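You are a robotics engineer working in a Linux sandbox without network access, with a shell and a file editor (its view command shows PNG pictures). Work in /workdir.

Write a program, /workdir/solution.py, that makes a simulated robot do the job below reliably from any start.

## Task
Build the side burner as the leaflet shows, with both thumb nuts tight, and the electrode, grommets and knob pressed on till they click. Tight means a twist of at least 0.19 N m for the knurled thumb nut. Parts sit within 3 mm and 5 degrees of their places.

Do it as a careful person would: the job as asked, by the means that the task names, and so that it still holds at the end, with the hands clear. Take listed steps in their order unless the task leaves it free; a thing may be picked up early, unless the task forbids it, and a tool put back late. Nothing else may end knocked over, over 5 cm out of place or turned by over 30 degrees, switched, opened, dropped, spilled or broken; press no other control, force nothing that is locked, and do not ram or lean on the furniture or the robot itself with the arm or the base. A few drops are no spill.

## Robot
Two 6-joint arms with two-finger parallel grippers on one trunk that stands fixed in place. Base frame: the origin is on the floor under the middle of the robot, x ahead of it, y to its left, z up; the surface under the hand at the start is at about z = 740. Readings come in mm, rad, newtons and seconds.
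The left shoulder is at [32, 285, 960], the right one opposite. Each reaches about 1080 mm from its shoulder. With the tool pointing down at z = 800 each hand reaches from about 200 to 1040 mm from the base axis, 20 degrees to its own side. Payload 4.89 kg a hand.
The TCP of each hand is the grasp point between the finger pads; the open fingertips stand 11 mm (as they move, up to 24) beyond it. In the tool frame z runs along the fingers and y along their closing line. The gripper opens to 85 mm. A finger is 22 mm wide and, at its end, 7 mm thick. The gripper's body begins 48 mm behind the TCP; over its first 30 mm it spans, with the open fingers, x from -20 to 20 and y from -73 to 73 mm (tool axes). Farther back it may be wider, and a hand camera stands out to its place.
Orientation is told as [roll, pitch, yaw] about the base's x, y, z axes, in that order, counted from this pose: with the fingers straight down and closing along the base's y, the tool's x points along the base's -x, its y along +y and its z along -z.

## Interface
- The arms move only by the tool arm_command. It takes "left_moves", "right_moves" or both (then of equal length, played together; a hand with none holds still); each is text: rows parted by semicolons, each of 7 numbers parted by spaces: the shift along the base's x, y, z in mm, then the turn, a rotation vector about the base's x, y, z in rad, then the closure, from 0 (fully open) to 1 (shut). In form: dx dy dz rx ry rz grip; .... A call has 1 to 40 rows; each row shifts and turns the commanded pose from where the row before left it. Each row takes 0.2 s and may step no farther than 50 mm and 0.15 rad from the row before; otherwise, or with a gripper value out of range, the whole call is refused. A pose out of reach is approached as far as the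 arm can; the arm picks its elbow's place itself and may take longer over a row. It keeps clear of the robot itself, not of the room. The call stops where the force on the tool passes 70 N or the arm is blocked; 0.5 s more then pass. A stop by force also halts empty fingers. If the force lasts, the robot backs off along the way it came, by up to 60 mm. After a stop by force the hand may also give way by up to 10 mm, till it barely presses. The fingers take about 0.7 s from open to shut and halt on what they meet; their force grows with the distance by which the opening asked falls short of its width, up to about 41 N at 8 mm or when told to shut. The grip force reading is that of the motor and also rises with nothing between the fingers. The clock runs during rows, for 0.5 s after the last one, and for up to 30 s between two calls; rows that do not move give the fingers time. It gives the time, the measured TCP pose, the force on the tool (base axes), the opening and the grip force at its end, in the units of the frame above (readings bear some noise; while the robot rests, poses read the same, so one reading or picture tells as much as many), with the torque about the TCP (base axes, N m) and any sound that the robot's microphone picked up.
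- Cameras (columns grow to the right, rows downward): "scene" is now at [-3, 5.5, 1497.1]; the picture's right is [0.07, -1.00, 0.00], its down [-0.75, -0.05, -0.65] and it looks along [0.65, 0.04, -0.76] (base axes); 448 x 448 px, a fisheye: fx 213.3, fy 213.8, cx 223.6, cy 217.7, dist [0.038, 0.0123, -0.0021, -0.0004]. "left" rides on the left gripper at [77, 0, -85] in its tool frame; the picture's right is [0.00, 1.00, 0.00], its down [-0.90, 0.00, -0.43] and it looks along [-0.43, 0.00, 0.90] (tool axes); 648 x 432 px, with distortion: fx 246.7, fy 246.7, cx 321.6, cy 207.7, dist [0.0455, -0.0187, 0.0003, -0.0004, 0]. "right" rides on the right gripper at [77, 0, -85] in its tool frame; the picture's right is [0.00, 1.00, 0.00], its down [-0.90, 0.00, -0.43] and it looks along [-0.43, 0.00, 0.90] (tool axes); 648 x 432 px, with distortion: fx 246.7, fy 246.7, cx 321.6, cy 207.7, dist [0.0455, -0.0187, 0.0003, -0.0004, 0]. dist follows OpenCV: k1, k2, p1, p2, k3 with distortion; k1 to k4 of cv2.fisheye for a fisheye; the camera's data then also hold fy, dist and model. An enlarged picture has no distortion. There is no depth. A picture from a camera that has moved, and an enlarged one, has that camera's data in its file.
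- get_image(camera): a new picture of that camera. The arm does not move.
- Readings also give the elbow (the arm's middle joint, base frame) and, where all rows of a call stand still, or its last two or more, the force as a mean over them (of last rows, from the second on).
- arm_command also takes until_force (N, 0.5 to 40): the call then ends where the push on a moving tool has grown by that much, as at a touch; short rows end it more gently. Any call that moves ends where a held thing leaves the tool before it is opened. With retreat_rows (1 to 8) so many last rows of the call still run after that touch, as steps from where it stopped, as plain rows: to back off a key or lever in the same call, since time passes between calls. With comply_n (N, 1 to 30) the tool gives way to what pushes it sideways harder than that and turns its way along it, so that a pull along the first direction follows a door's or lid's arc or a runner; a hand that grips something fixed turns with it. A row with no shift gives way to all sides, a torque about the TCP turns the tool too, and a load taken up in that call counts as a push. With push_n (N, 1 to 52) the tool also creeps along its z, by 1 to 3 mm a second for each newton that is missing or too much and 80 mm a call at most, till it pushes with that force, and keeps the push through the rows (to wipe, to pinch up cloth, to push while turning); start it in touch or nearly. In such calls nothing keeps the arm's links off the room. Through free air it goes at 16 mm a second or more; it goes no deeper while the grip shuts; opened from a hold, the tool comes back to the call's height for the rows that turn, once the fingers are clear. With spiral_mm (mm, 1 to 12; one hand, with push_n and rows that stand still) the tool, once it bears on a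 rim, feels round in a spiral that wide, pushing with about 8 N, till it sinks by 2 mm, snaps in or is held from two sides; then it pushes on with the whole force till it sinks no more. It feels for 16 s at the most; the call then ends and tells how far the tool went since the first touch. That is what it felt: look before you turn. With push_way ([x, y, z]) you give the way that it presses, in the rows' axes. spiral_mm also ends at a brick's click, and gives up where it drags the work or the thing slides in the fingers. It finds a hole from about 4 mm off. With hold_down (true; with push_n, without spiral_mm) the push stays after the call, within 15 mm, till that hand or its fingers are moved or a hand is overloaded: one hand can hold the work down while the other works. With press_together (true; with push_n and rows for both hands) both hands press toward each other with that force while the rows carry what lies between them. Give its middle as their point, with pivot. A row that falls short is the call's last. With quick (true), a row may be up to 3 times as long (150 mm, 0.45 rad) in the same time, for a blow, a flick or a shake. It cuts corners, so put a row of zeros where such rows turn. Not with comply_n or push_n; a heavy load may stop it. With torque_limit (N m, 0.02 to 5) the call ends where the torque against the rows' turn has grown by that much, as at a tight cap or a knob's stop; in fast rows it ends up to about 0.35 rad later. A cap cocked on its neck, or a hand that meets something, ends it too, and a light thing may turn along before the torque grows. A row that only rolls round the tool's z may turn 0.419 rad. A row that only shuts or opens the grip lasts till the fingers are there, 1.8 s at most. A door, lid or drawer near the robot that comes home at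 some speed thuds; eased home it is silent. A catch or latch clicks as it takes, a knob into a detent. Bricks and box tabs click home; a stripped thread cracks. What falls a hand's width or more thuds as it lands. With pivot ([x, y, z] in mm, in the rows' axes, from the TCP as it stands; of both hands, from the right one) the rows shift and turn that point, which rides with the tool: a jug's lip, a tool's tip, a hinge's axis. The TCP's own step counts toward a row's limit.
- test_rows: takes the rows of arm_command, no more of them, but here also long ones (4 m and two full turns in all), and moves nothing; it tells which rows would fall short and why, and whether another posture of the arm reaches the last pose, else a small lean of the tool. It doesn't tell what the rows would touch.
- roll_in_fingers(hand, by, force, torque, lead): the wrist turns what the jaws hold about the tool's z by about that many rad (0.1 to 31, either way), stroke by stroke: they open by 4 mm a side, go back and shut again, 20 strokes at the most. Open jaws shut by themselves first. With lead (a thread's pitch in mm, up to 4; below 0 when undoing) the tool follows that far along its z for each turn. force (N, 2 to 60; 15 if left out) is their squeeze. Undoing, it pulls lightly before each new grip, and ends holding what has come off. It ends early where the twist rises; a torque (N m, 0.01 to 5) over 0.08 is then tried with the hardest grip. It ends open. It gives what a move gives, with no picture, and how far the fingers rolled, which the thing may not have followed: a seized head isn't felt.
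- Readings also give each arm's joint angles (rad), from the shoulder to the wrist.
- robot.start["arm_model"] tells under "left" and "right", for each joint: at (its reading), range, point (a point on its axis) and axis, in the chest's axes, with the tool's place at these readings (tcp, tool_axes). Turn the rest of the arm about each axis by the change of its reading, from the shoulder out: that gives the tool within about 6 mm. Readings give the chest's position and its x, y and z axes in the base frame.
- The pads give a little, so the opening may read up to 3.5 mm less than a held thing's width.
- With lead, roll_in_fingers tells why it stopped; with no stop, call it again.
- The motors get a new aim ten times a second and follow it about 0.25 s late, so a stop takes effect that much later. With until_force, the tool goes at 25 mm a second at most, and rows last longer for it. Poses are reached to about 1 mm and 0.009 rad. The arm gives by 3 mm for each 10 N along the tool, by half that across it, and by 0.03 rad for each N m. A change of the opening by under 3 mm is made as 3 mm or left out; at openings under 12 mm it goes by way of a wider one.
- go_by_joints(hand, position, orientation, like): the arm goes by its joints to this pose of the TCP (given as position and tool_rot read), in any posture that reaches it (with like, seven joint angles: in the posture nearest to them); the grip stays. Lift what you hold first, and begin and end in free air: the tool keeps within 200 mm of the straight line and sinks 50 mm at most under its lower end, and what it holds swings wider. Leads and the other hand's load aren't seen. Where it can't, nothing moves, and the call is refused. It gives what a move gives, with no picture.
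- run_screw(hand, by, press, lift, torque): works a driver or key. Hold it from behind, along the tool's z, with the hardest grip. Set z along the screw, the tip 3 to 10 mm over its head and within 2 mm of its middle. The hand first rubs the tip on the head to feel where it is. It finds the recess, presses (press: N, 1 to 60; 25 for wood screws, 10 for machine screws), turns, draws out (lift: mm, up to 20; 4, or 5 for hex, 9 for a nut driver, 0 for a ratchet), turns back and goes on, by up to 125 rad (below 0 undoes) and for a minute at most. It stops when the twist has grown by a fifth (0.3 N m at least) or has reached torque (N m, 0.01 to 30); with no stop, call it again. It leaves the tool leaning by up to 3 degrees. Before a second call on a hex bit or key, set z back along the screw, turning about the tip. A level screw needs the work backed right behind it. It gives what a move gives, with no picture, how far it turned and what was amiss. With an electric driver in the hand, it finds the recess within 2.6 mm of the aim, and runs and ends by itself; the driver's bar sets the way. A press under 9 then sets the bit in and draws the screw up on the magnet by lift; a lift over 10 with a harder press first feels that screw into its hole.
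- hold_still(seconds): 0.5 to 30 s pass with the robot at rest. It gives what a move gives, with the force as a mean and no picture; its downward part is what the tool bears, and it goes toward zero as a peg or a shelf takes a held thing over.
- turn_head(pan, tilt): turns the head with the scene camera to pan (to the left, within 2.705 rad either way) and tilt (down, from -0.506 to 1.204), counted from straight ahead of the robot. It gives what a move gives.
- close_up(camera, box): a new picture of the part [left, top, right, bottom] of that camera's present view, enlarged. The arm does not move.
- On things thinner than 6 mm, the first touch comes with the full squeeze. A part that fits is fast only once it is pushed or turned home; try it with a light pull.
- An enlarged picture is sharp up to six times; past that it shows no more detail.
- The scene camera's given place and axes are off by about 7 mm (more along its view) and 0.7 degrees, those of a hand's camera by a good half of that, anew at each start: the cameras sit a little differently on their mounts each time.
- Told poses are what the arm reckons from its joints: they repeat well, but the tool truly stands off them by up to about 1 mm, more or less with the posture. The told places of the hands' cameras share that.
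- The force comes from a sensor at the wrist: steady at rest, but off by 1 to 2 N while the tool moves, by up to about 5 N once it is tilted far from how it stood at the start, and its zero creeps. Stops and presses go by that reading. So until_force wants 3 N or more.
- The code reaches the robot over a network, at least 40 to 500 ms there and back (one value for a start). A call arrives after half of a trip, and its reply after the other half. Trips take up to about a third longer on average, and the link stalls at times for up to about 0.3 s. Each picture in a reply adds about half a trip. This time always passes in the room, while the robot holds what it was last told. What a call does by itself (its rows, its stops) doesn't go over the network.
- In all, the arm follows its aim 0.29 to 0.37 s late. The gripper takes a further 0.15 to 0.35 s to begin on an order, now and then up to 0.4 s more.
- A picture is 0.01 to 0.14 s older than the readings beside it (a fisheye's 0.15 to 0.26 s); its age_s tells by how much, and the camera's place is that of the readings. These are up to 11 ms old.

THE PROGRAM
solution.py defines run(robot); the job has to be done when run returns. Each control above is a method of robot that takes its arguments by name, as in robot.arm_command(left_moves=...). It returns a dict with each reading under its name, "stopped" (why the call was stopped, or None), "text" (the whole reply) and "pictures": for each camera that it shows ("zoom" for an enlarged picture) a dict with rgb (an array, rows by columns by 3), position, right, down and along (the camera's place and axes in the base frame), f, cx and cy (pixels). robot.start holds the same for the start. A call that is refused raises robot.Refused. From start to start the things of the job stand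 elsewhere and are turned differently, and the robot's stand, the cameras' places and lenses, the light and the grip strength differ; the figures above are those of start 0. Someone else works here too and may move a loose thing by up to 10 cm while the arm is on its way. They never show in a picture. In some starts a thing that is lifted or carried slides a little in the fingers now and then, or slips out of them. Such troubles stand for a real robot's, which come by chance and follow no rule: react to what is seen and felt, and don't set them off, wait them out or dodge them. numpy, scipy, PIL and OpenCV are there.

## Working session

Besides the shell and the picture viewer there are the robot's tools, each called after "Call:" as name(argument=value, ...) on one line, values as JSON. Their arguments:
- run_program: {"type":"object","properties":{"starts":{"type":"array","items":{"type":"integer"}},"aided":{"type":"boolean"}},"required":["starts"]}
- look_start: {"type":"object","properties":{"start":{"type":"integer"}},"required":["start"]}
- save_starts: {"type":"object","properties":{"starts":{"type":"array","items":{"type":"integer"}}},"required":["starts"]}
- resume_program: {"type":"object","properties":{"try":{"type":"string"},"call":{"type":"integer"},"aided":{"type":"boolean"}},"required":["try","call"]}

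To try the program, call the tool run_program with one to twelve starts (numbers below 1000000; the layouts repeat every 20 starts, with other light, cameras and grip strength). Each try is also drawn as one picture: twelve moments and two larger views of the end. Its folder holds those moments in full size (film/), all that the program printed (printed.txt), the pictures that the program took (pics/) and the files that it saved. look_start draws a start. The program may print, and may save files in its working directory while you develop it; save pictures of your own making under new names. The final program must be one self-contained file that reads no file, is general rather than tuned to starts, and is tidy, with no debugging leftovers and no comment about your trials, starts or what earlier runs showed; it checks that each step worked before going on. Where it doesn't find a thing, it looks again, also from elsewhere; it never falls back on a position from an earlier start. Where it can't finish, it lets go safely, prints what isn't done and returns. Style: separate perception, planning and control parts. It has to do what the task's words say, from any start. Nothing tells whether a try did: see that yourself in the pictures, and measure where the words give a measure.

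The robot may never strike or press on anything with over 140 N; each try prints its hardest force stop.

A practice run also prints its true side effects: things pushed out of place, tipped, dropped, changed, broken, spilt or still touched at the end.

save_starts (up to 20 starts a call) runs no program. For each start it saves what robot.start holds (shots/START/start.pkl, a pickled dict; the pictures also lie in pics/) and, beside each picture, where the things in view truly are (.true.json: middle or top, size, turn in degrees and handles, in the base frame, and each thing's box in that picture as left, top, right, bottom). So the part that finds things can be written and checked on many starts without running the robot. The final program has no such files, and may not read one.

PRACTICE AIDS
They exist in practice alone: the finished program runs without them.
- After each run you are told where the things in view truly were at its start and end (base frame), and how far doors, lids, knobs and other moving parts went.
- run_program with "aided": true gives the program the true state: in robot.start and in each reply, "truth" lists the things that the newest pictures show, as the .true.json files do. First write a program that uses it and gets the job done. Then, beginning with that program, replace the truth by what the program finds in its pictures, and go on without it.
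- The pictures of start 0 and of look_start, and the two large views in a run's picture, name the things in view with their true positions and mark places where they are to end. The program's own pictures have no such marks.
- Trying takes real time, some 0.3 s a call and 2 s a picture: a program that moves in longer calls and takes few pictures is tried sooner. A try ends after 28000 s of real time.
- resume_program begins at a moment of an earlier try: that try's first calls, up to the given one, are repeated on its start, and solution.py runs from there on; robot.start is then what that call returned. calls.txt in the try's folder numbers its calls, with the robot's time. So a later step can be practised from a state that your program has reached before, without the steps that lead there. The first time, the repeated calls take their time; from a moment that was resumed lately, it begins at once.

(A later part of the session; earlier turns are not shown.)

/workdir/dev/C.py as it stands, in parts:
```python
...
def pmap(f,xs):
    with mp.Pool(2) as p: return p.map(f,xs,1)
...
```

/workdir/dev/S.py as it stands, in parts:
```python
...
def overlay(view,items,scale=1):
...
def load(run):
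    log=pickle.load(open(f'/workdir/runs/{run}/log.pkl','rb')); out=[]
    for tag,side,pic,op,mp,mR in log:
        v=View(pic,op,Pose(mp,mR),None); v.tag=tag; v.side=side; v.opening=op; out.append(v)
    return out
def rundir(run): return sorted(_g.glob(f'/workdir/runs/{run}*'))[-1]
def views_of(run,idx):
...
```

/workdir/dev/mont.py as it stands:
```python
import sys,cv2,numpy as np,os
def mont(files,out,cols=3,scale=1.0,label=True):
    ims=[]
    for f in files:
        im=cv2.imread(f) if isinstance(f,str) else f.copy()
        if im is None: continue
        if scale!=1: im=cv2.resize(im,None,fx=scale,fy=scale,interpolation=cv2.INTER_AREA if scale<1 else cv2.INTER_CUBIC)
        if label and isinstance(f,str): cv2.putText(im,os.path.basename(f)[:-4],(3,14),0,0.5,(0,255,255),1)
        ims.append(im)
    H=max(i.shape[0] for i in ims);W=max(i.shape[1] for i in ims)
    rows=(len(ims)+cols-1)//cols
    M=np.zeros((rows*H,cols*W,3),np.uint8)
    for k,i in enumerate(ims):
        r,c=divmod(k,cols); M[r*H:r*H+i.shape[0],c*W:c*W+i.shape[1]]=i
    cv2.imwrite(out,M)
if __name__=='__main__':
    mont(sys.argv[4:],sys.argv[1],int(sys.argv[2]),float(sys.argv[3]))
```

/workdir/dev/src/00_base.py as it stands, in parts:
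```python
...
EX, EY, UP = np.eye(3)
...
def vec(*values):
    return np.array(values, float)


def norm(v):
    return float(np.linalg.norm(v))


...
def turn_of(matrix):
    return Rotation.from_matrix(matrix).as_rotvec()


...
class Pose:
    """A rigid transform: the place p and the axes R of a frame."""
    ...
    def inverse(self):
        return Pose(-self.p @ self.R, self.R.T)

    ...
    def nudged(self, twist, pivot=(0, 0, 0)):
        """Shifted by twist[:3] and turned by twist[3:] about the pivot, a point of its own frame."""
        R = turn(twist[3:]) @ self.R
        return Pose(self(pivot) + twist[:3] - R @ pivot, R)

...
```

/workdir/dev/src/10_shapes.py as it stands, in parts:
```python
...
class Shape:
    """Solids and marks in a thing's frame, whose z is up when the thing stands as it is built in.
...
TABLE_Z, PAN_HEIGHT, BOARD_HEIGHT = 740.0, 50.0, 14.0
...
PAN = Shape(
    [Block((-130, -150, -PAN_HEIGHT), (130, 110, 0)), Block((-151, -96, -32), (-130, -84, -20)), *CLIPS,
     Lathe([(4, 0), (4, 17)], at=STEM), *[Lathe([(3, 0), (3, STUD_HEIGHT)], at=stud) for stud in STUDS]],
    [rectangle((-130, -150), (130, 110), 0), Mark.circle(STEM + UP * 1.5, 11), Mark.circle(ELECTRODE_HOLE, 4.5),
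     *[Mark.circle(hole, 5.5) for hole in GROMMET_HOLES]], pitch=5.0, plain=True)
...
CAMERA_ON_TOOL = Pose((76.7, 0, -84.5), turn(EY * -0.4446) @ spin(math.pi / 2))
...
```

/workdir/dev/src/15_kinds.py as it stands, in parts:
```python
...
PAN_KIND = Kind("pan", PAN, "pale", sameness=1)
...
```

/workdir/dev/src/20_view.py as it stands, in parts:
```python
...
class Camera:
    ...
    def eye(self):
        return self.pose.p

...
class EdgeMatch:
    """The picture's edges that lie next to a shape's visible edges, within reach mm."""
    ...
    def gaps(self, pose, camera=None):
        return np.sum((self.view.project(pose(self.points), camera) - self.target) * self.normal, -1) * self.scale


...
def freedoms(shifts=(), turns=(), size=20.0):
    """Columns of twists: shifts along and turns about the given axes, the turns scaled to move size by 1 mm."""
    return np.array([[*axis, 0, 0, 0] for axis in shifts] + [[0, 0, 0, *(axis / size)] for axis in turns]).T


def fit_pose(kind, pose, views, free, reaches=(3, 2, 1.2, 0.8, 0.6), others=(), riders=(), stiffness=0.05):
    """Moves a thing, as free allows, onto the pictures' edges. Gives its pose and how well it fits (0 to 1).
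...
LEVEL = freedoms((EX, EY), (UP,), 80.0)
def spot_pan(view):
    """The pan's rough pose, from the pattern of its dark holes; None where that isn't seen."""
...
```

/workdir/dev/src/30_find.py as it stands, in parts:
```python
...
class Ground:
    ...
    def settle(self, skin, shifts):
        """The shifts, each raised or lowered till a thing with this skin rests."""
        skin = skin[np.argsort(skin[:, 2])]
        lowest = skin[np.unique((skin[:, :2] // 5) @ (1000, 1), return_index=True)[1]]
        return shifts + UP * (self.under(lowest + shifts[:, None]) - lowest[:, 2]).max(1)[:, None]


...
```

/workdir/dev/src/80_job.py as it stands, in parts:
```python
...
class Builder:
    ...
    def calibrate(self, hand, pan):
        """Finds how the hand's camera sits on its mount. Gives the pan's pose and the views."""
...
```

```bash
cd /workdir/dev; cat S.py; cat sh2.py; grep -h calibrated /workdir/runs/02[0-3]*/dbg.txt | cut -c1-170; ls /workdir/runs/023_start311 | head -30
```

```text
import glob as _g
for _f in sorted(_g.glob('/workdir/dev/src/*.py'))+['/workdir/dev/dbg.py']: exec(compile(open(_f).read(),_f,'exec'))
VERBOSE=False
def dbg(*a):
    if VERBOSE: print(*map(_fmt,a))
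dbg2=dbg
import pickle, json, time
from mont import mont
np.set_printoptions(precision=3,suppress=True,linewidth=200)
def overlay(view,items,scale=1):
    im=cv2.resize(view.rgb[...,::-1].copy(),None,fx=scale,fy=scale,interpolation=cv2.INTER_CUBIC)
    for shape,pose in items:
        pts,_=shape.edges(pose.local(view.eye)); w=pose(pts)
        if len(w)==0: continue
        hid=view.behind_fingers(w)
        for (u,v),h in zip((view.project(w)+.5)*scale-.5,hid):
            if -5<u<5000 and -5<v<5000: cv2.circle(im,(int(round(u*16)),int(round(v*16))),12,(255,0,255) if h else (0,255,255),-1,cv2.LINE_AA,4)
    return im
def load(run):
    log=pickle.load(open(f'/workdir/runs/{run}/log.pkl','rb')); out=[]
    for tag,side,pic,op,mp,mR in log:
        v=View(pic,op,Pose(mp,mR),None); v.tag=tag; v.side=side; v.opening=op; out.append(v)
    return out
def rundir(run): return sorted(_g.glob(f'/workdir/runs/{run}*'))[-1]
def views_of(run,idx):
    f=open(rundir(run)+'/views.pkl','rb'); out={}; k=0
    while k<=max(idx):
        try: side,pic,op,mp,mR,tt,truth,n=pickle.load(f)
        except EOFError: break
        if k in idx:
            pic['rgb']=cv2.imdecode(pic['rgb'],1); v=View(pic,op,Pose(mp,mR),tt); v.side=side; v.truth=truth; v.opening=op; out[k]=v
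        k+=1
    return [out[k] for k in idx if k in out]
def truths(run): return pickle.load(open(f'/workdir/runs/{run}/truth.pkl','rb'))
def runof(k): return sorted(p.split('/')[-1] for p in _g.glob(f'/workdir/runs/01[234]_start{k}'))[-1]
__all__=[k for k in list(globals()) if not k.startswith('__')]
from S import *
import sys
# sh2.py cols scale run:i,j ...
cols,scale=int(sys.argv[1]),float(sys.argv[2]); ims=[]
for a in sys.argv[3:]:
    run,idx=a.split(':'); run=run if '_' in run else '022_start'+run
    for k,v in zip(idx.split(','),views_of(run,[int(i) for i in idx.split(',')])):
        im=cv2.resize(v.rgb[...,::-1],(int(648*scale),int(432*scale)),interpolation=cv2.INTER_AREA); cv2.putText(im,f'{run[-3:]}:{k}',(3,14),0,0.5,(0,255,255),1); ims.append(im)
while len(ims)%cols: ims.append(0*ims[0])
cv2.imwrite('/workdir/pics/m.png',np.vstack([np.hstack(ims[i:i+cols]) for i in range(0,len(ims),cols)]))
c15 v7 t25 calibrated left [2.6 0.7 5.2] [-0.00125 -0.00514 0.00511] [670.7 80.2 789.9] -1.811 [5.9 7.7 6.1 4.1 5.2 5.2 6.4]
c42 v20 t64 calibrated right [0.7 -1.6 4.1] [0.0 0.00073 -0.00584] [673.0 81.1 789.9] -1.808 [4.6 6.4 5.7 4.2 5.1 4.8 7.7]
c15 v7 t28 calibrated left [0.3 -3.4 -5.8] [-0.00183 0.0 -0.00111] [749.7 18.6 790.1] -1.594 [5.8 7.7 6.9 5.4 5.9 5.1 7.2]
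c42 v20 t72 calibrated right [-5.4 2.5 0.0761] [0.00162 -0.00796 -0.00512] [748.2 18.0 789.5] -1.592 [4.6 5.8 6.7 4.4 5.0 5.2 7.2]
c15 v7 t24 calibrated left [-0.8 0.5 -0.2] [0.000533 0.00428 -0.0] [806.5 42.0 789.9] -1.5 [6.0 8.1 7.7 5.4 6.1 5.3 7.3]
c42 v20 t62 calibrated right [0.2 -2.9 -5.1] [-0.0 0.0 -0.00368] [808.8 42.0 789.9] -1.501 [5.2 7.0 7.1 5.5 4.9 5.5 7.6]
c15 v7 t25 calibrated left [-0.6 3.4 -0.9] [-0.00117 -0.00359 0.000893] [716.1 86.6 790.0] -1.573 [6.1 8.0 6.0 4.3 5.8 4.8 6.0]
c42 v20 t66 calibrated right [-0.6 1.3 -2.2] [-0.00154 -0.0035 -0.00312] [716.3 89.0 789.9] -1.572 [5.8 7.4 7.0 5.3 6.7 6.2 8.4]
c15 v7 t29 calibrated left [1.6 -3.6 -7.0] [-0.00113 -0.00255 -0.00476] [578.8 7.9 790.2] -0.026 [4.6 6.9 6.6 4.7 4.2 4.4 6.2]
c42 v20 t78 calibrated right [2.3 -0.3 -1.4] [0.00874 -0.00192 0.0023] [581.2 6.6 790.0] -0.029 [5.1 7.0 6.8 5.1 5.4 5.4 7.4]
c15 v7 t25 calibrated left [-2.0 4.7 -3.6] [0.0 -0.0034 -0.00209] [799.8 31.9 789.9] -1.558 [5.0 6.0 5.7 3.8 5.4 4.2 5.3]
c42 v20 t64 calibrated right [-1.0 -1.4 -1.1] [0.00888 0.00241 -0.00504] [800.4 33.5 790.0] -1.555 [5.8 7.6 7.7 6.1 6.4 6.1 8.5]
c15 v7 t25 calibrated left [-1.7 -3.6 -0.8] [-0.00407 -0.00302 -0.00455] [710.6 28.0 790.0] -1.586 [4.1 6.8 5.4 3.3 5.1 3.7 5.8]
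c42 v20 t63 calibrated right [2.4 1.1 4.0] [-0.00177 -0.00817 -0.00553] [709.0 27.7 789.9] -1.585 [4.1 4.9 4.9 4.7 2.5 4.6 6.2]
c15 v7 t25 calibrated left [-4.0 0.8 -10.0] [0.00613 -0.00413 -0.00233] [686.9 56.1 790.0] 1.519 [4.5 5.7 5.9 3.9 4.7 3.8 5.8]
c42 v20 t65 calibrated right [0.5 1.0 -8.0] [0.00499 0.00143 0.00343] [688.1 54.9 790.1] 1.521 [5.3 7.1 7.6 5.3 5.2 5.5 7.9]
c15 v7 t24 calibrated left [0.3 -1.8 -0.4] [-0.00227 -0.00146 -0.00632] [640.8 80.9 790.1] 3.047 [5.4 7.7 6.2 5.2 5.3 4.9 6.9]
c42 v20 t62 calibrated right [0.1 -0.9 -2.4] [0.00383 0.00582 0.00777] [641.5 81.0 789.9] 3.042 [5.7 7.1 8.0 5.3 6.8 5.7 8.3]
c15 v7 t24 calibrated left [1.4 -4.1 -2.2] [-0.0 -0.00629 -0.00308] [673.1 -104.8 789.9] -1.597 [6.3 8.0 7.4 6.9 5.4 5.6 7.5]
c42 v20 t61 calibrated right [0.7 0.0946 1.0] [-0.00541 0.00279 -0.00793] [672.8 -106.8 790.1] -1.596 [4.3 5.6 5.1 4.8 4.0 5.5 6.7]
c15 v7 t28 calibrated left [0.7 -3.9 1.2] [0.00684 0.00183 0.00207] [669.5 -67.3 790.1] -3.118 [6.0 7.7 6.6 5.5 5.9 5.7 7.4]
c42 v20 t72 calibrated right [0.0482 -0.6 -1.1] [0.00416 -0.00153 -0.003] [668.0 -65.5 790.2] -3.117 [4.4 6.5 7.1 5.0 5.2 5.3 7.7]
c15 v7 t25 calibrated left [0.4 0.0927 -1.9] [-0.0026 0.00729 -0.00274] [804.7 38.5 790.2] -1.513 [3.5 5.9 5.3 3.3 3.5 4.0 4.8]
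c42 v20 t65 calibrated right [1.0 -5.6 -5.6] [-0.00374 -0.00394 0.00264] [806.0 39.4 789.8] -1.513 [4.7 5.9 5.5 4.3 4.3 5.4 7.3]
c15 v7 t25 calibrated left [2.3 0.3 5.1] [-0.00252 -0.00461 0.0051] [670.6 80.3 789.8] -1.811 [5.3 7.7 6.5 4.4 5.6 5.4 6.5]
c42 v20 t64 calibrated right [0.8 -2.2 3.8] [-0.00228 0.000931 -0.00699] [672.9 81.1 789.9] -1.807 [4.9 6.6 6.4 4.6 5.1 4.9 7.2]
c15 v7 t28 calibrated left [0.2 -3.3 -5.6] [-0.000886 0.0 -0.00146] [749.9 18.7 790.0] -1.594 [5.8 7.4 7.1 5.5 6.0 5.2 6.6]
c42 v20 t74 calibrated right [-4.8 3.1 -0.4] [0.0027 -0.00882 -0.00691] [748.3 18.1 790.2] -1.591 [4.3 5.8 6.8 4.0 5.8 5.3 6.9]
c15 v7 t24 calibrated left [-0.8 0.5 -0.4] [0.0 0.00448 -0.0] [806.6 42.0 790.0] -1.5 [5.9 8.1 7.6 5.3 6.2 5.5 7.3]
c42 v20 t62 calibrated right [0.3 -2.9 -5.3] [-0.0 -0.000539 -0.00302] [808.9 41.9 790.1] -1.501 [5.1 6.5 7.0 5.6 5.2 6.1 7.6]
c15 v7 t25 calibrated left [-1.0 3.5 -0.8] [-0.00094 -0.00151 -0.00261] [716.0 86.9 789.9] -1.569 [6.1 8.1 6.4 5.6 5.6 5.1 6.1]
c42 v20 t65 calibrated right [-0.8 1.8 -2.2] [-0.00104 -0.00275 -0.00439] [716.3 89.1 790.1] -1.57 [6.0 7.7 7.3 6.0 6.7 6.2 8.1]
c15 v7 t29 calibrated left [1.5 -3.7 -6.7] [-0.000679 -0.00232 -0.00539] [578.8 7.8 789.9] -0.025 [4.7 6.9 6.7 4.7 4.2 4.5 6.0]
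c42 v20 t78 calibrated right [2.4 -0.1 -1.3] [0.0092 -0.00261 0.00312] [581.3 6.5 790.0] -0.03 [5.2 6.9 6.9 5.2 5.6 5.4 6.9]
c15 v7 t24 calibrated left [-1.7 -3.0 -0.6] [-0.00186 -0.00315 -0.0037] [710.6 27.9 789.9] -1.587 [3.9 6.7 5.5 3.6 5.3 3.8 5.9]
c42 v20 t62 calibrated right [4.5 1.1 4.0] [-0.00202 -0.0115 -0.014] [708.9 27.8 789.9] -1.576 [4.0 5.2 4.9 3.7 4.0 4.4 6.5]
c15 v7 t24 calibrated left [0.3 -1.9 -0.3] [-0.0025 -0.00142 -0.00564] [640.8 80.7 789.9] 3.046 [5.4 7.6 6.8 5.0 5.3 5.1 7.2]
c42 v20 t62 calibrated right [0.0838 -0.7 -2.3] [0.00438 0.00615 0.00708] [641.5 81.0 789.9] 3.043 [5.6 7.2 7.9 5.5 6.8 5.8 8.0]
c15 v7 t24 calibrated left [1.9 -4.2 -2.5] [-0.000801 -0.00705 -0.00486] [673.1 -104.8 790.1] -1.596 [6.2 8.3 7.5 5.9 5.7 5.6 7.6]
c42 v20 t61 calibrated right [1.0 -0.9 0.6] [-0.00725 0.0 -0.00239] [673.0 -107.2 790.1] -1.602 [4.5 5.3 5.3 4.6 4.1 5.3 7.3]
c15 v7 t28 calibrated left [-0.2 -3.8 1.3] [0.00761 0.00507 -0.000914] [669.8 -67.1 789.9] -3.114 [5.9 7.2 7.3 6.5 5.6 5.7 7.7]
c42 v20 t72 calibrated right [-0.2 -0.8 -1.4] [0.00411 -0.00138 -0.00158] [667.9 -65.5 790.3] -3.119 [4.6 6.4 7.0 4.7 4.7 5.0 7.8]
c15 v7 t25 calibrated left [0.1 1.2 -1.4] [0.00151 0.0091 -0.00949] [805.0 38.8 790.1] -1.504 [4.1 5.7 3.9 3.5 4.6 3.9 4.8]
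c42 v20 t65 calibrated right [2.1 -6.3 -6.0] [-0.00617 -0.00761 0.00408] [806.0 39.1 790.0] -1.516 [4.8 6.1 6.1 5.2 5.2 5.0 7.2]
c15 v7 t27 calibrated left [-5.3 1.0 4.7] [-0.00373 -0.00367 0.0] [707.1 109.3 790.0] 1.587 [5.3 7.6 5.2 4.5 4.5 4.9 6.6]
c42 v20 t70 calibrated right [0.1 -1.2 4.5] [0.00466 -0.00122 0.00615] [708.9 108.0 790.0] 1.588 [5.5 7.9 6.1 4.7 6.1 6.1 8.4]
c15 v7 t29 calibrated left [3.2 3.8 1.6] [-0.00147 -0.0 -0.00366] [717.9 90.3 790.1] -1.602 [5.7 7.8 6.2 5.1 5.1 4.9 6.3]
c42 v20 t76 calibrated right [1.9 -1.4 9.1] [0.0027 -0.005 0.00449] [715.9 91.7 790.0] -1.605 [6.1 8.2 7.4 6.2 7.2 6.2 8.5]
c15 v7 t25 calibrated left [-3.3 -2.6 -7.1] [0.00392 -0.00238 -0.00429] [674.7 82.0 789.8] -1.808 [5.0 6.0 5.4 3.7 4.2 4.9 5.5]
c42 v20 t64 calibrated right [-1.6 -3.3 -3.1] [-0.00281 -0.00304 -0.00233] [673.0 80.4 790.1] -1.81 [5.5 7.3 7.1 5.6 6.6 5.4 7.7]
c15 v7 t25 calibrated left [0.1 -1.9 -6.8] [0.00547 0.00298 0.00169] [748.5 17.7 789.9] -1.591 [5.4 7.5 6.9 4.8 5.1 5.2 6.6]
c42 v20 t62 calibrated right [2.0 5.4 1.2] [0.000733 -0.00319 0.0078] [749.3 18.4 790.0] -1.594 [4.5 6.4 6.8 5.6 6.0 5.1 7.1]
c15 v7 t29 calibrated left [2.0 1.5 -7.4] [-0.00394 0.00406 -0.00681] [625.9 -38.8 790.0] 1.501 [6.2 8.0 7.4 6.0 5.0 5.6 7.3]
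c42 v20 t74 calibrated right [-1.7 1.0 2.6] [-0.00217 0.000969 0.00234] [624.9 -39.4 790.0] 1.502 [5.4 7.4 7.0 4.3 5.1 5.6 7.8]
c15 v7 t25 calibrated left [-1.4 -1.6 -1.0] [-0.000546 0.00627 -0.000508] [656.1 51.9 789.9] -1.623 [6.6 8.2 7.8 5.6 5.4 5.8 7.8]
c42 v20 t65 calibrated right [1.1 -1.0 -4.4] [0.00723 -0.00396 0.00134] [656.2 51.1 790.2] -1.62 [5.1 6.2 6.4 5.2 5.6 5.6 7.3]
c15 v7 t25 calibrated left [-2.9 -1.0 -1.0] [-0.00116 0.00415 -0.0] [800.7 34.1 790.0] -1.556 [5.7 7.4 7.2 4.8 6.0 5.1 6.7]
c42 v20 t65 calibrated right [-2.1 0.8 -3.5] [0.00501 -0.00729 0.00323] [799.7 32.4 789.9] -1.556 [5.6 7.5 7.1 6.2 6.1 5.9 8.3]
c15 v7 t25 calibrated left [-1.2 -2.0 -3.8] [0.00588 -0.00696 -0.00409] [745.3 31.8 789.8] -1.591 [5.6 7.2 6.9 4.7 5.6 5.3 7.3]
c42 v20 t64 calibrated right [1.1 -0.7 -2.5] [0.0 0.00977 -0.00108] [747.3 32.0 789.8] -1.591 [4.6 6.1 6.9 5.6 5.8 5.3 7.6]
c15 v7 t28 calibrated left [2.2 1.3 -7.0] [-0.00582 -0.0011 0.00555] [688.3 56.1 790.1] 1.521 [4.7 6.7 6.7 4.3 4.3 4.9 6.8]
c42 v20 t74 calibrated right [-3.4 3.4 3.9] [-0.00646 0.00193 0.000722] [687.3 55.4 790.2] 1.521 [4.3 5.7 7.3 5.5 4.6 5.2 6.8]
c15 v7 t25 calibrated left [-0.8 -2.1 0.0155] [-0.00357 0.00415 -0.00431] [669.5 -65.6 789.9] -1.68 [6.6 8.3 7.7 6.4 6.8 5.9 6.6]
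c42 v20 t66 calibrated right [6.8 0.2 0.5] [-0.00152 0.0026 -0.00396] [669.4 -64.2 790.0] -1.679 [5.6 8.1 7.2 5.1 6.4 6.3 8.2]
c15 v7 t28 calibrated left [-1.9 -3.0 3.8] [0.00181 -0.00199 -0.00272] [809.6 42.0 790.1] -1.499 [5.2 7.4 7.1 4.4 5.6 5.0 6.2]
c42 v20 t72 calibrated right [-2.5 -2.9 -4.7] [0.00364 0.00115 -0.000856] [806.6 42.1 790.1] -1.501 [6.2 7.9 7.6 6.7 6.5 6.4 8.7]
c15 v7 t30 calibrated left [-0.6 2.7 1.0] [-0.0 -0.00406 -0.00579] [579.9 8.2 790.0] -0.028 [6.5 8.8 7.8 6.1 5.8 5.4 8.0]
c42 v20 t78 calibrated right [4.9 -3.7 3.4] [0.00707 0.00223 0.00643] [579.3 6.8 789.9] -0.03 [5.2 7.5 7.3 5.1 5.8 5.1 7.6]
c15 v7 t26 calibrated left [4.6 3.5 -6.6] [0.00934 -0.00542 -0.00357] [710.8 27.7 790.0] -1.581 [3.8 5.0 2.9 5.0 3.8 3.3 3.8]
c42 v20 t65 calibrated right [-1.9 4.7 11.5] [0.0 0.00931 0.00257] [709.6 27.9 790.0] -1.585 [4.9 5.8 6.3 4.8 5.8 5.6 7.4]
c15 v7 t26 calibrated left [-4.8 1.6 3.2] [-0.0067 -0.00127 -0.0023] [654.2 -88.9 790.1] -0.039 [4.9 7.2 6.7 4.8 4.7 4.8 6.6]
c42 v20 t68 calibrated right [3.2 0.7 5.7] [0.00346 0.00441 0.00215] [651.2 -89.7 789.9] -0.039 [5.9 8.1 7.7 6.5 6.7 6.2 8.2]
c15 v7 t27 calibrated left [-2.7 2.8 -0.7] [-0.00126 0.00815 0.00288] [707.0 -10.4 789.9] 1.664 [4.7 7.0 6.3 4.5 4.8 4.7 6.5]
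c42 v20 t71 calibrated right [0.7 4.6 9.1] [-0.00191 0.00122 -0.0044] [705.2 -11.4 790.0] 1.665 [4.2 4.4 5.6 3.7 4.0 4.8 6.3]
c15 v7 t27 calibrated left [-1.3 -1.0 4.8] [-0.0013 -0.00483 0.00365] [674.4 -106.0 790.0] -1.602 [4.1 6.7 6.0 3.9 4.5 5.0 6.7]
c42 v20 t70 calibrated right [-0.7 -3.2 -2.2] [0.0081 -0.00133 0.000837] [672.3 -105.8 789.9] -1.6 [4.5 6.3 6.1 4.8 5.0 4.8 7.3]
c15 v7 t27 calibrated left [0.7 0.6 1.3] [0.00468 -0.00359 0.0032] [666.9 -65.8 789.8] -3.115 [5.3 7.5 7.4 6.4 5.7 5.3 7.0]
c42 v20 t71 calibrated right [0.2 -0.5 7.3] [0.0 0.00203 0.0028] [668.4 -66.6 789.9] -3.116 [4.8 6.8 7.6 5.6 5.4 5.6 8.4]
calls.txt
dbg.txt
film
film.png
pics
printed.txt
solution.py
state_105.pkl
state_125.pkl
state_145.pkl
state_166.pkl
state_187.pkl
state_208.pkl
state_229.pkl
state_247.pkl
state_264.pkl
state_283.pkl
state_340.pkl
state_360.pkl
state_393.pkl
state_411.pkl
state_54.pkl
state_84.pkl
views.pkl
```

```bash
cd /workdir/dev; cat > c1.py <<'E'
from S import *
import sys
run=sys.argv[1]; idx=list(range(7)) if sys.argv[2]=='l' else list(range(13,20))
vs=views_of(run,idx)
pan=next(filter(None,map(spot_pan,vs)))
mount,pan,fits=calibrate(vs,pan)
print(mount.p,turn_of(mount.R),pan.p,pan.yaw,np.round(fits,2))
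print([ (t['name'],t['centre'],t['yaw'],t['tilt']) for t in vs[0].truth if 'pan' in t['name'] or 'body' in t['name'] or 'burner' in t['name']])
ims=[]
for v in vs[:6]:
    im=overlay(v,[(PAN,pan)],1); ims.append(im)
    m=EdgeMatch(v,PAN,pan,2.0); g=m.gaps(pan); print(np.round(np.percentile(g[m.weight>0.5],[10,30,50,70,90]),2))
cv2.imwrite('/workdir/pics/m.png',np.vstack([np.hstack(ims[i:i+2]) for i in range(0,6,2)]))
E
python c1.py 023_start311 l
```

```text
[ 4.675  3.512 -6.595] [ 0.009 -0.006 -0.004] [710.834  27.741 789.974] -1.5813504580708386 [0.38 0.5  0.28 0.5  0.38 0.33 0.37]
[('side burner pan', [690.0, 38.0, 773.0], -91.0, 0), ('burner base', [572.0, 271.0, 751.0], -48.0, 0), ('burner cap', [716.0, 522.0, 747.0], 141.0, 0), ('pan support', [747.0, 361.0, 767.0], 178.0, 0)]
[-1.74 -1.2  -0.54  0.    0.31]
[-1.35 -0.51 -0.18  0.13  0.4 ]
[-1.68 -1.05 -0.76 -0.16  0.8 ]
[-1.78 -0.8  -0.11  0.15  0.41]
[-2.43 -1.01 -0.24  0.11  0.31]
[-1.78 -1.34 -0.61  0.12  0.78]
```

View /workdir/pics/m.png

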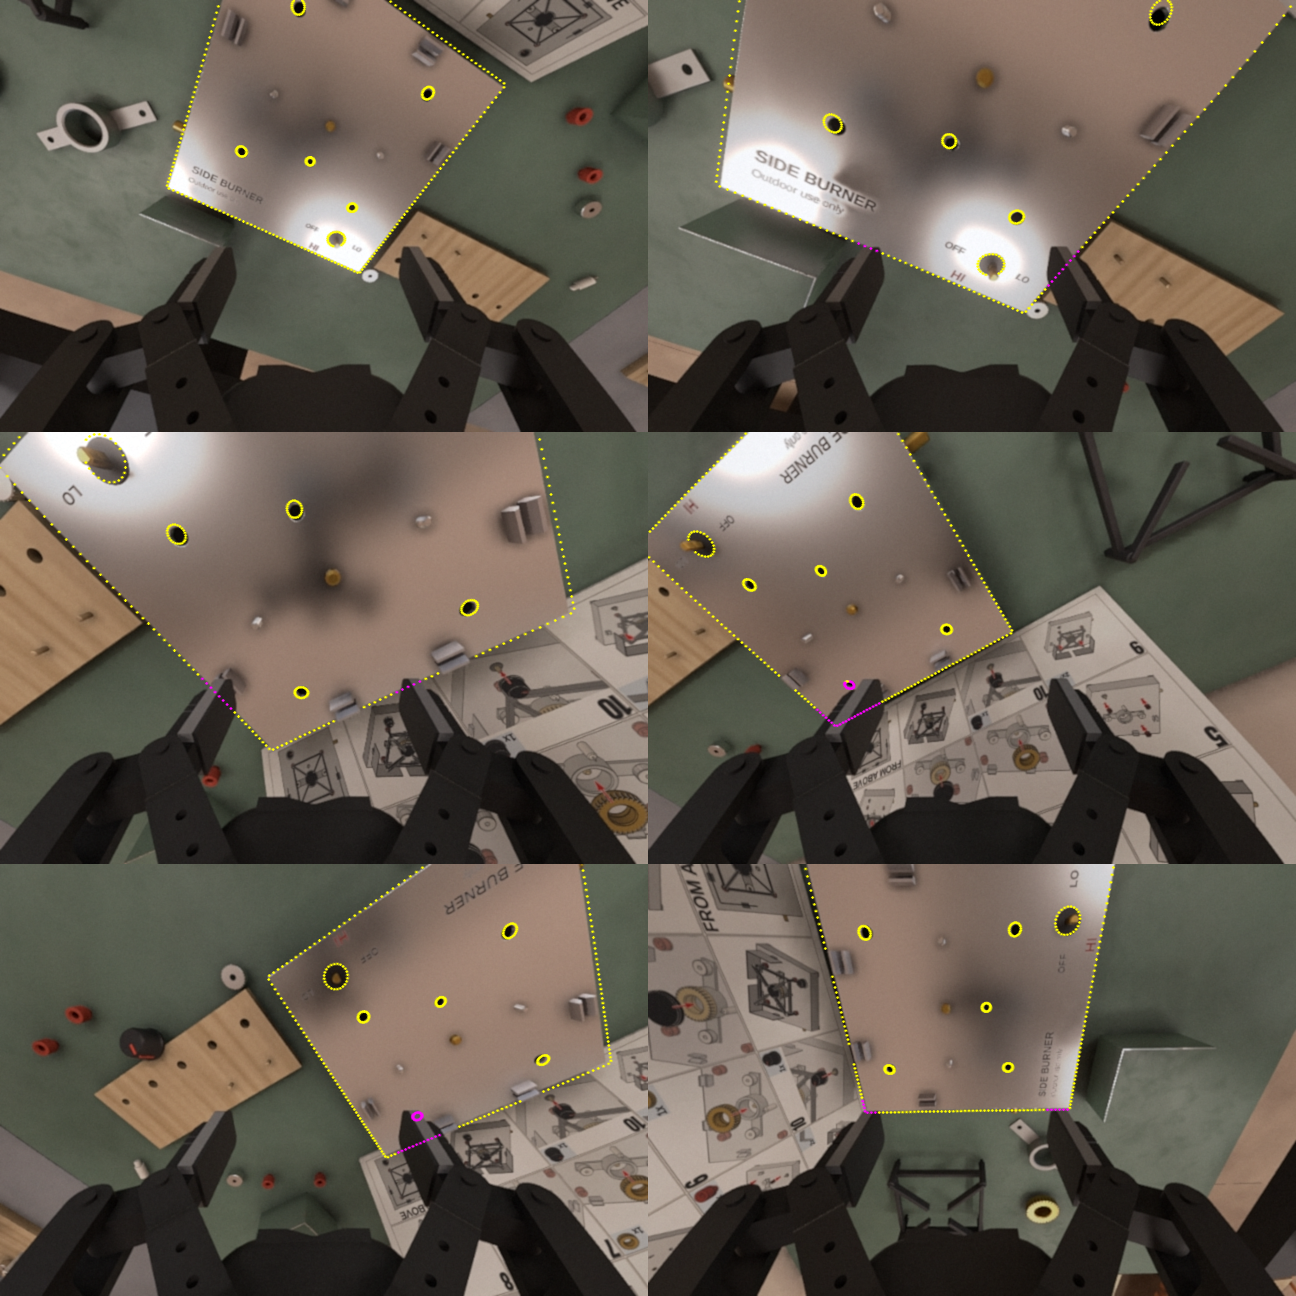

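```bash
cd /workdir/dev; cat C.py; cat > c2.py <<'E'
from S import *
import sys
from C import pmap
HOLES=Shape(PAN.solids,PAN.drawn[1:],pitch=5.0,plain=True)
HK=replace(PAN_KIND,shape=HOLES)
def cal2(views,pan,mode):
    mount, matches = Pose(), []
    for view in views:
        view.pose=view.told
        seen = spot_pan(view)
        own, _ = fit_pose(PAN_KIND, seen if seen and norm(seen.p - pan.p) < 30 else pan, [view], LEVEL, (6, 4))
        own, _ = fit_pose(PAN_KIND, own, [view], freedoms(np.eye(3), np.eye(3), 100.0), (5, 3, 2, 1.2))
        matches.append(EdgeMatch(view, PAN, own, 1.2))
    camera_free, pan_free = freedoms(np.eye(3), np.eye(3), 200.0), freedoms(np.eye(3), (UP,), 100.0)
    sched={0:[(20,None,0),(5,None,0),(1,PAN,1),(.5,PAN,1),(.4,PAN,1)],
           1:[(20,None,0),(5,HOLES,3),(2,HOLES,2),(1,HOLES,1.2),(.6,PAN,1),(.5,PAN,1),(.4,PAN,1)],
           2:[(20,None,0),(5,HOLES,3),(2,HOLES,2),(1,HOLES,1.2),(.6,HOLES,1),(.5,HOLES,1),(.4,PAN,1)]}[mode]
    for spread,shape,reach in sched:
        weight = np.concatenate([match.weight for match in matches] + [[20.0]])
        def gaps_of(values):
            moved, pose = mount.nudged(camera_free @ values[:6]), pan.nudged(pan_free @ values[6:])
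            height = 0.1 * (pose.p[2] - TABLE_Z - PAN_HEIGHT)
            return np.concatenate([match.gaps(pose, match.view.told @ moved) for match in matches] + [[height]])
        values = settle(gaps_of, weight, 10, spread, 1e-3)
        mount, pan = mount.nudged(camera_free @ values[:6]), pan.nudged(pan_free @ values[6:])
        for view in views: view.pose = view.told @ mount
        if shape: matches = [EdgeMatch(view, shape, pan, reach) for view in views]
    f=[np.mean(match.weight * np.exp(-0.5 * (match.gaps(pan) / 0.6) ** 2)) for match in matches]
    h=[np.mean(m.weight * np.exp(-0.5 * (m.gaps(pan) / 0.6) ** 2)) for m in [EdgeMatch(view, HOLES, pan, 1.0) for view in views]]
    return mount,pan,np.mean(f),np.mean(h)
def job(a):
    run,side=a
    vs=views_of(run,list(range(7)) if side=='l' else list(range(13,20)))
    if len({v.side for v in vs})>1: return ''
    pan=next(filter(None,map(spot_pan,vs))); out=f'{run} {side}'
    tcp=CAMERA_ON_TOOL.inverse()(UP*15); ref=None
    for mode in (0,1,2):
        m,p,f,h=cal2(vs,pan,mode); e=CAMERA_ON_TOOL(m(tcp))-UP*15
        ref=e if ref is None else ref
        out+=f' | {np.round(e if mode==0 else e-ref,1)} {f:.2f} {h:.2f}'
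    return out
runs=[r.split('/')[-1] for r in sorted(_g.glob('/workdir/runs/02[123]_*'))]
for o in pmap(job,[(r,s) for r in runs for s in 'lr']): print(o)
E
time python c2.py
```

```text
from S import *
import sys, multiprocessing as mp
cv2.setNumThreads(1)
def mkview(x):
    side,pic,op,mp_,mR,tt=x; pic=dict(pic); pic['rgb']=cv2.imdecode(pic['rgb'],1); return View(pic,op,Pose(mp_,mR),tt)
class Case:
    def __init__(s,f):
        f=f if f.endswith('.pkl') else _g.glob(f'/workdir/dev/cases/*{f}.pkl')[0]
        d=s.d=pickle.load(open(f,'rb')); s.name=f.split('/')[-1][:-4]; s.kind=_KINDS[d['kind']]; s.scene=_scene_of(d['state'])
        s.centre=vec(*d['truth']['centre']); s.tilt=d['truth']['tilt']; s.close=[mkview(x) for x in d['close']]
        s.pose=Pose(*d['pose']) if 'pose' in d else None
        s.others=[t for t in s.scene.around() if not(t.kind is s.kind and norm(t.middle-s.centre)<15)]
        s.tag=f"{s.name.split('_',1)[1]} {s.kind.name.split()[-1][:4]} z{s.centre[2]:.0f} T{s.tilt:.0f}"
    @property
    def survey(s): return [mkview(x) for x in s.d['survey']]
    def err(s,t):
        tl=math.degrees(t.pose.tilt); e=abs(tl-s.tilt)
        if s.kind is GUARD_KIND: e=min(e,abs(180-tl-s.tilt))
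        return norm(t.middle-s.centre),e
def files(p): return sorted(_g.glob(f'/workdir/dev/cases/{p}*.pkl'))
def pmap(f,xs):
    with mp.Pool(2) as p: return p.map(f,xs,1)
__all__=[k for k in list(globals()) if not k.startswith('__')]
021_start103 l | [-2.7  1.6  4.3] 0.59 0.39 | [ 0.2  0.  -0.1] 0.59 0.40 | [0.  0.1 0.1] 0.47 0.44
021_start103 r | [0.1 1.1 4.2] 0.57 0.34 | [ 0.1  0.2 -0.1] 0.56 0.34 | [-0.7  0.2  0.1] 0.39 0.40
021_start104 l | [ 5.3  0.3 -3.8] 0.62 0.42 | [ 0.2  0.3 -0.3] 0.61 0.43 | [ 0.8  0.4 -1. ] 0.48 0.46
021_start104 r | [-2.4 -5.7 -1.5] 0.56 0.30 | [ 0.1 -1.4 -0.4] 0.48 0.35 | [ 1.2 -1.3 -1.6] 0.35 0.39
021_start105 l | [-0.3 -0.2 -0.5] 0.65 0.46 | [ 0.   0.2 -0. ] 0.65 0.46 | [ 0.5  0.4 -1.1] 0.46 0.47
021_start105 r | [ 4.8  0.3 -3.6] 0.61 0.39 | [ 0.5  0.4 -0.1] 0.61 0.40 | [ 0.5 -0.1 -0.8] 0.47 0.43
021_start108 l | [-2.9 -1.2 -2.3] 0.61 0.39 | [-0.  -0.1  0. ] 0.61 0.39 | [ 0.8 -0.8 -0.2] 0.46 0.43
021_start108 r | [-0.8 -1.1 -2.8] 0.69 0.52 | [-0.1 -0.  -0. ] 0.69 0.52 | [ 0.6 -0.9 -0.4] 0.54 0.54
021_start109 l | [ 6.1  1.4 -4.5] 0.54 0.29 | [0.  0.3 0. ] 0.52 0.31 | [-0.3  1.5 -0.2] 0.44 0.34
021_start109 r | [ 1.6  2.  -0.4] 0.60 0.36 | [ 0.7  0.9 -0.1] 0.56 0.38 | [ 0.6  0.4 -1.2] 0.42 0.40
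021_start111 l | [ 2.7 -2.   0.7] 0.49 0.26 | [0.4 0.2 0.5] 0.43 0.35 | [ 0.1 -0.   0.4] 0.37 0.38
021_start111 r | [-2.9  3.5  3. ] 0.47 0.24 | [ 1.4  1.1 -0.4] 0.40 0.30 | [ 2.2  1.2 -0.6] 0.35 0.31
021_start116 l | [1.6 0.2 0.4] 0.61 0.37 | [-0.2  0.1 -0. ] 0.59 0.36 | [ 0.3 -0.5 -1.4] 0.38 0.42
021_start116 r | [ 2.1  0.7 -1.4] 0.67 0.46 | [0. 0. 0.] 0.67 0.46 | [ 0.3  0.2 -0.9] 0.50 0.48
021_start117 l | [ 4.8  1.2 -0.5] 0.67 0.52 | [ 0.   0.1 -0.1] 0.67 0.51 | [ 0.3  0.1 -0.9] 0.50 0.51
021_start117 r | [-0.1  1.1  0.3] 0.52 0.31 | [ 0.1  0.8 -0.3] 0.48 0.34 | [ 0.2  1.1 -0.2] 0.36 0.38
021_start118 l | [3.6 0.5 3.4] 0.66 0.45 | [0.  0.1 0. ] 0.66 0.45 | [ 0.8 -0.1 -1.3] 0.42 0.49
021_start118 r | [ 1.7 -0.3 -0.6] 0.58 0.35 | [-0.4 -0.   0.1] 0.57 0.36 | [-0.6 -0.1  0.5] 0.45 0.40
021_start119 l | [-0.2  1.  -1.6] 0.44 0.24 | [-0.5  0.7  0.3] 0.41 0.28 | [-0.2  0.4  0.3] 0.37 0.31
021_start119 r | [ 7.6  1.1 -3.2] 0.56 0.33 | [-0.2 -0.2 -0. ] 0.56 0.33 | [-0.2 -0.1  0.1] 0.43 0.40
022_start200 l | [-3.3 -5.7  3.5] 0.55 0.34 | [ 0.6 -0.1 -0.4] 0.54 0.35 | [ 1.4 -1.9 -0.5] 0.34 0.41
022_start200 r | [-0.4 -0.2  4.9] 0.64 0.47 | [-0.1  0.1  0. ] 0.64 0.47 | [ 0.2  1.4 -0.2] 0.54 0.51
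022_start202 l | [-4.3  3.3 -0.3] 0.59 0.39 | [0. 0. 0.] 0.59 0.39 | [-0.3 -0.1  0.3] 0.51 0.41
022_start202 r | [-2.4  1.1  9. ] 0.71 0.58 | [ 0.1 -0.  -0. ] 0.71 0.58 | [ 0.1 -0.1 -0.7] 0.59 0.57
022_start203 l | [ 5.8 -3.5 -5. ] 0.50 0.20 | [-0.   0.3 -0.1] 0.49 0.24 | [-0.1 -0.1  0.2] 0.38 0.34
022_start203 r | [ 4.1 -2.  -1.6] 0.64 0.43 | [ 0.2 -0.1 -0.1] 0.64 0.43 | [ 0.7 -0.2 -1. ] 0.45 0.47
022_start204 l | [ 5.1  0.4 -4.9] 0.59 0.38 | [-0.3  0.   0.1] 0.59 0.38 | [-0.5 -0.1 -0.4] 0.45 0.42
022_start204 r | [-5.3  1.4 -1.2] 0.59 0.38 | [0.  0.5 0.1] 0.57 0.37 | [-0.4  1.1 -0.1] 0.44 0.42
022_start206 l | [ 1.4  2.7 -7.6] 0.65 0.46 | [-0.  -0.1  0. ] 0.65 0.46 | [ 0.2 -0.2 -0.2] 0.51 0.47
022_start206 r | [-2.2 -1.6  1.7] 0.61 0.39 | [0.1 0.3 0. ] 0.61 0.40 | [ 0.8  1.4 -0.3] 0.53 0.43
022_start207 l | [ 1.8 -0.6 -0.3] 0.67 0.49 | [ 0.2  1.  -0. ] 0.66 0.50 | [ 1.   0.6 -0.9] 0.54 0.49
022_start207 r | [ 3.5  0.6 -3. ] 0.59 0.36 | [ 0.4  0.6 -0.6] 0.49 0.36 | [-0.3  0.4 -1.3] 0.35 0.38
022_start210 l | [ 1.2 -2.4 -0.6] 0.61 0.36 | [-0.2 -0.1 -0. ] 0.61 0.36 | [ 0.9 -1.  -0.4] 0.42 0.42
022_start210 r | [ 1.3 -3.1 -3.1] 0.67 0.43 | [0. 0. 0.] 0.67 0.43 | [-0.3 -0.  -0. ] 0.53 0.47
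022_start212 l | [ 4.  -1.9 -2.1] 0.61 0.42 | [ 0.3 -0.1 -0.1] 0.60 0.42 | [-0.2 -0.9 -0.3] 0.50 0.43
022_start212 r | [ 1.7  2.4 -2. ] 0.60 0.37 | [0.2 0.  0. ] 0.59 0.39 | [-0.  -0.  -0.5] 0.45 0.45
022_start214 l | [ 1.1  1.9 -7.2] 0.54 0.29 | [ 0.8  0.7 -0.2] 0.52 0.32 | [ 1.2  2.1 -0.7] 0.35 0.36
022_start214 r | [-5.4 -3.1  1.6] 0.56 0.36 | [ 0.3 -0.1  0. ] 0.56 0.39 | [-0.3  0.1  1.2] 0.40 0.44
023_start301 l | [ 1.5 -0.1  0.6] 0.69 0.53 | [ 0.1 -0.  -0.1] 0.69 0.53 | [ 0.6  0.2 -0.4] 0.54 0.54
023_start301 r | [-0.6  7.2  0.3] 0.67 0.49 | [ 0.1  0.1 -0. ] 0.67 0.49 | [ 0.2  1.1 -0.1] 0.56 0.51
023_start305 l | [ 1.2 -2.1  4.8] 0.58 0.37 | [-0. -0. -0.] 0.58 0.37 | [-0.3 -0.5  0.2] 0.48 0.40
023_start305 r | [ 5.  -2.3 -2.7] 0.71 0.52 | [ 0.1  0.  -0. ] 0.71 0.52 | [-0.1  0.1  0.2] 0.57 0.54
023_start309 l | [-2.9 -0.9 -0.3] 0.69 0.51 | [-0.1 -0.   0.1] 0.69 0.51 | [ 0.2 -0.8 -0.5] 0.58 0.53
023_start309 r | [2.5 5.  5.2] 0.62 0.42 | [ 0.   0.7 -0.1] 0.57 0.41 | [ 0.5  0.5 -1. ] 0.41 0.45
023_start311 l | [ 0.6  4.1 -6.8] 0.39 0.27 | [ 2.3 -1.7 -1.7] 0.41 0.36 | [ 2.3 -2.4 -1.4] 0.35 0.39
023_start311 r | [-9.1 -0.9  8.4] 0.58 0.36 | [ 0.6  0.  -0.2] 0.58 0.40 | [ 0.2 -0.8 -0.1] 0.48 0.43
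023_start313 l | [-3.5 -4.9  1.7] 0.57 0.33 | [-0.1 -0.1  0. ] 0.57 0.34 | [-0.4 -1.2  1.1] 0.38 0.39
023_start313 r | [-2.7  3.7  5.2] 0.70 0.51 | [-0.  0. -0.] 0.71 0.51 | [ 0.6  0.1 -0.8] 0.55 0.54
023_start315 l | [-2.3 -1.8 -1.9] 0.55 0.29 | [-0.5  0.5  0.2] 0.42 0.33 | [ 0.1 -0.8 -0.2] 0.32 0.35
023_start315 r | [-8.2  0.9  6.1] 0.47 0.20 | [ 0.8 -0.8 -0. ] 0.46 0.31 | [ 0.1 -0.   0.6] 0.35 0.34
023_start317 l | [-1.3 -2.   4.7] 0.53 0.31 | [-0.5  0.4  0.3] 0.49 0.36 | [-0.3  0.1  0.5] 0.40 0.40
023_start317 r | [ 4.7 -0.9  0. ] 0.56 0.34 | [-0.2  0.3 -0.3] 0.54 0.33 | [-0.4  1.1 -1. ] 0.39 0.40
023_start318 l | [-0.7  0.2  1.2] 0.64 0.42 | [-0.6 -0.1  0.1] 0.63 0.42 | [-0.5 -0.7 -0.7] 0.46 0.46
023_start318 r | [-2.6  0.4  6.8] 0.63 0.43 | [-0.3 -0.1  0. ] 0.62 0.41 | [ 0.7  0.2 -1.4] 0.38 0.47
real	1m14.019s
user	2m17.690s
sys	0m8.854s
```

```bash
cd /workdir/dev; cat > c3.py <<'E'
from S import *
import sys
for run in sys.argv[1:]:
    f=open(rundir(run)+'/views.pkl','rb'); P=[]
    while True:
        try: side,pic,op,mp,mR,tt,truth,n=pickle.load(f)
        except EOFError: break
        P.append((n,side,vec(*pic['position']),vec(*pic['along']),pic.get('age_s')))
    d=[(norm(a[2]-b[2]),norm(a[3]-b[3])*1000) for a,b,c in zip(P,P[1:],P[2:]) if b[0]==a[0]+1 and c[0]==b[0]+1 and a[1]==b[1]]
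    print(run,len(d),np.round(np.percentile(d,[50,90,100],axis=0).T,2).tolist(),'age',np.percentile([p[4] for p in P if p[4] is not None] or [0],[0,50,100]))
print(pic.keys())
E
python c3.py 023_start301 023_start305 023_start309 023_start311 023_start313 023_start315 023_start317 023_start318; for s in 301 311 315 309; do sed -n 1,8p /workdir/runs/023_start$s/calls.txt | cut -c1-100; done
```

```text
023_start301 14 [[0.16, 0.29, 0.36], [0.3, 0.47, 1.98]] age [0.013 0.032 0.047]
023_start305 14 [[0.14, 0.62, 2.25], [0.22, 3.81, 8.17]] age [0.02  0.037 0.054]
023_start309 14 [[0.0, 0.14, 0.14], [0.1, 0.22, 0.28]] age [0.104 0.123 0.138]
023_start311 21 [[0.17, 0.42, 1.02], [0.22, 0.5, 6.57]] age [0.063 0.08  0.097]
023_start313 14 [[0.16, 0.57, 0.82], [0.22, 0.87, 7.79]] age [0.017 0.032 0.051]
023_start315 14 [[0.12, 0.24, 0.87], [0.2, 0.4, 8.02]] age [0.018 0.035 0.051]
023_start317 14 [[0.17, 0.66, 0.93], [0.22, 0.35, 5.76]] age [0.067 0.086 0.104]
023_start318 15 [[0.1, 0.16, 0.17], [0.14, 0.24, 0.32]] age [0.106 0.122 0.139]
dict_keys(['position', 'right', 'down', 'along', 'f', 'cx', 'cy', 'age_s', 'rgb'])
1 2.8 s arm_command
2 8.2 s arm_command
3 8.3 s get_image
4 9.9 s arm_command
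5 10.1 s get_image
6 14.5 s arm_command
7 14.7 s get_image
8 16.5 s arm_command
1 3.0 s arm_command
2 8.2 s arm_command
3 8.3 s get_image
4 10.0 s arm_command
5 10.1 s get_image
6 14.5 s arm_command
7 14.7 s get_image
8 16.7 s arm_command
1 2.5 s arm_command
2 7.9 s arm_command
3 8.2 s get_image
4 10.0 s arm_command
5 10.3 s get_image
6 14.9 s arm_command
7 15.2 s get_image
8 17.4 s arm_command
1 2.7 s arm_command
2 8.4 s arm_command
3 8.8 s get_image
4 10.8 s arm_command
5 11.3 s get_image
6 16.1 s arm_command
7 16.4 s get_image
8 18.6 s arm_command
```

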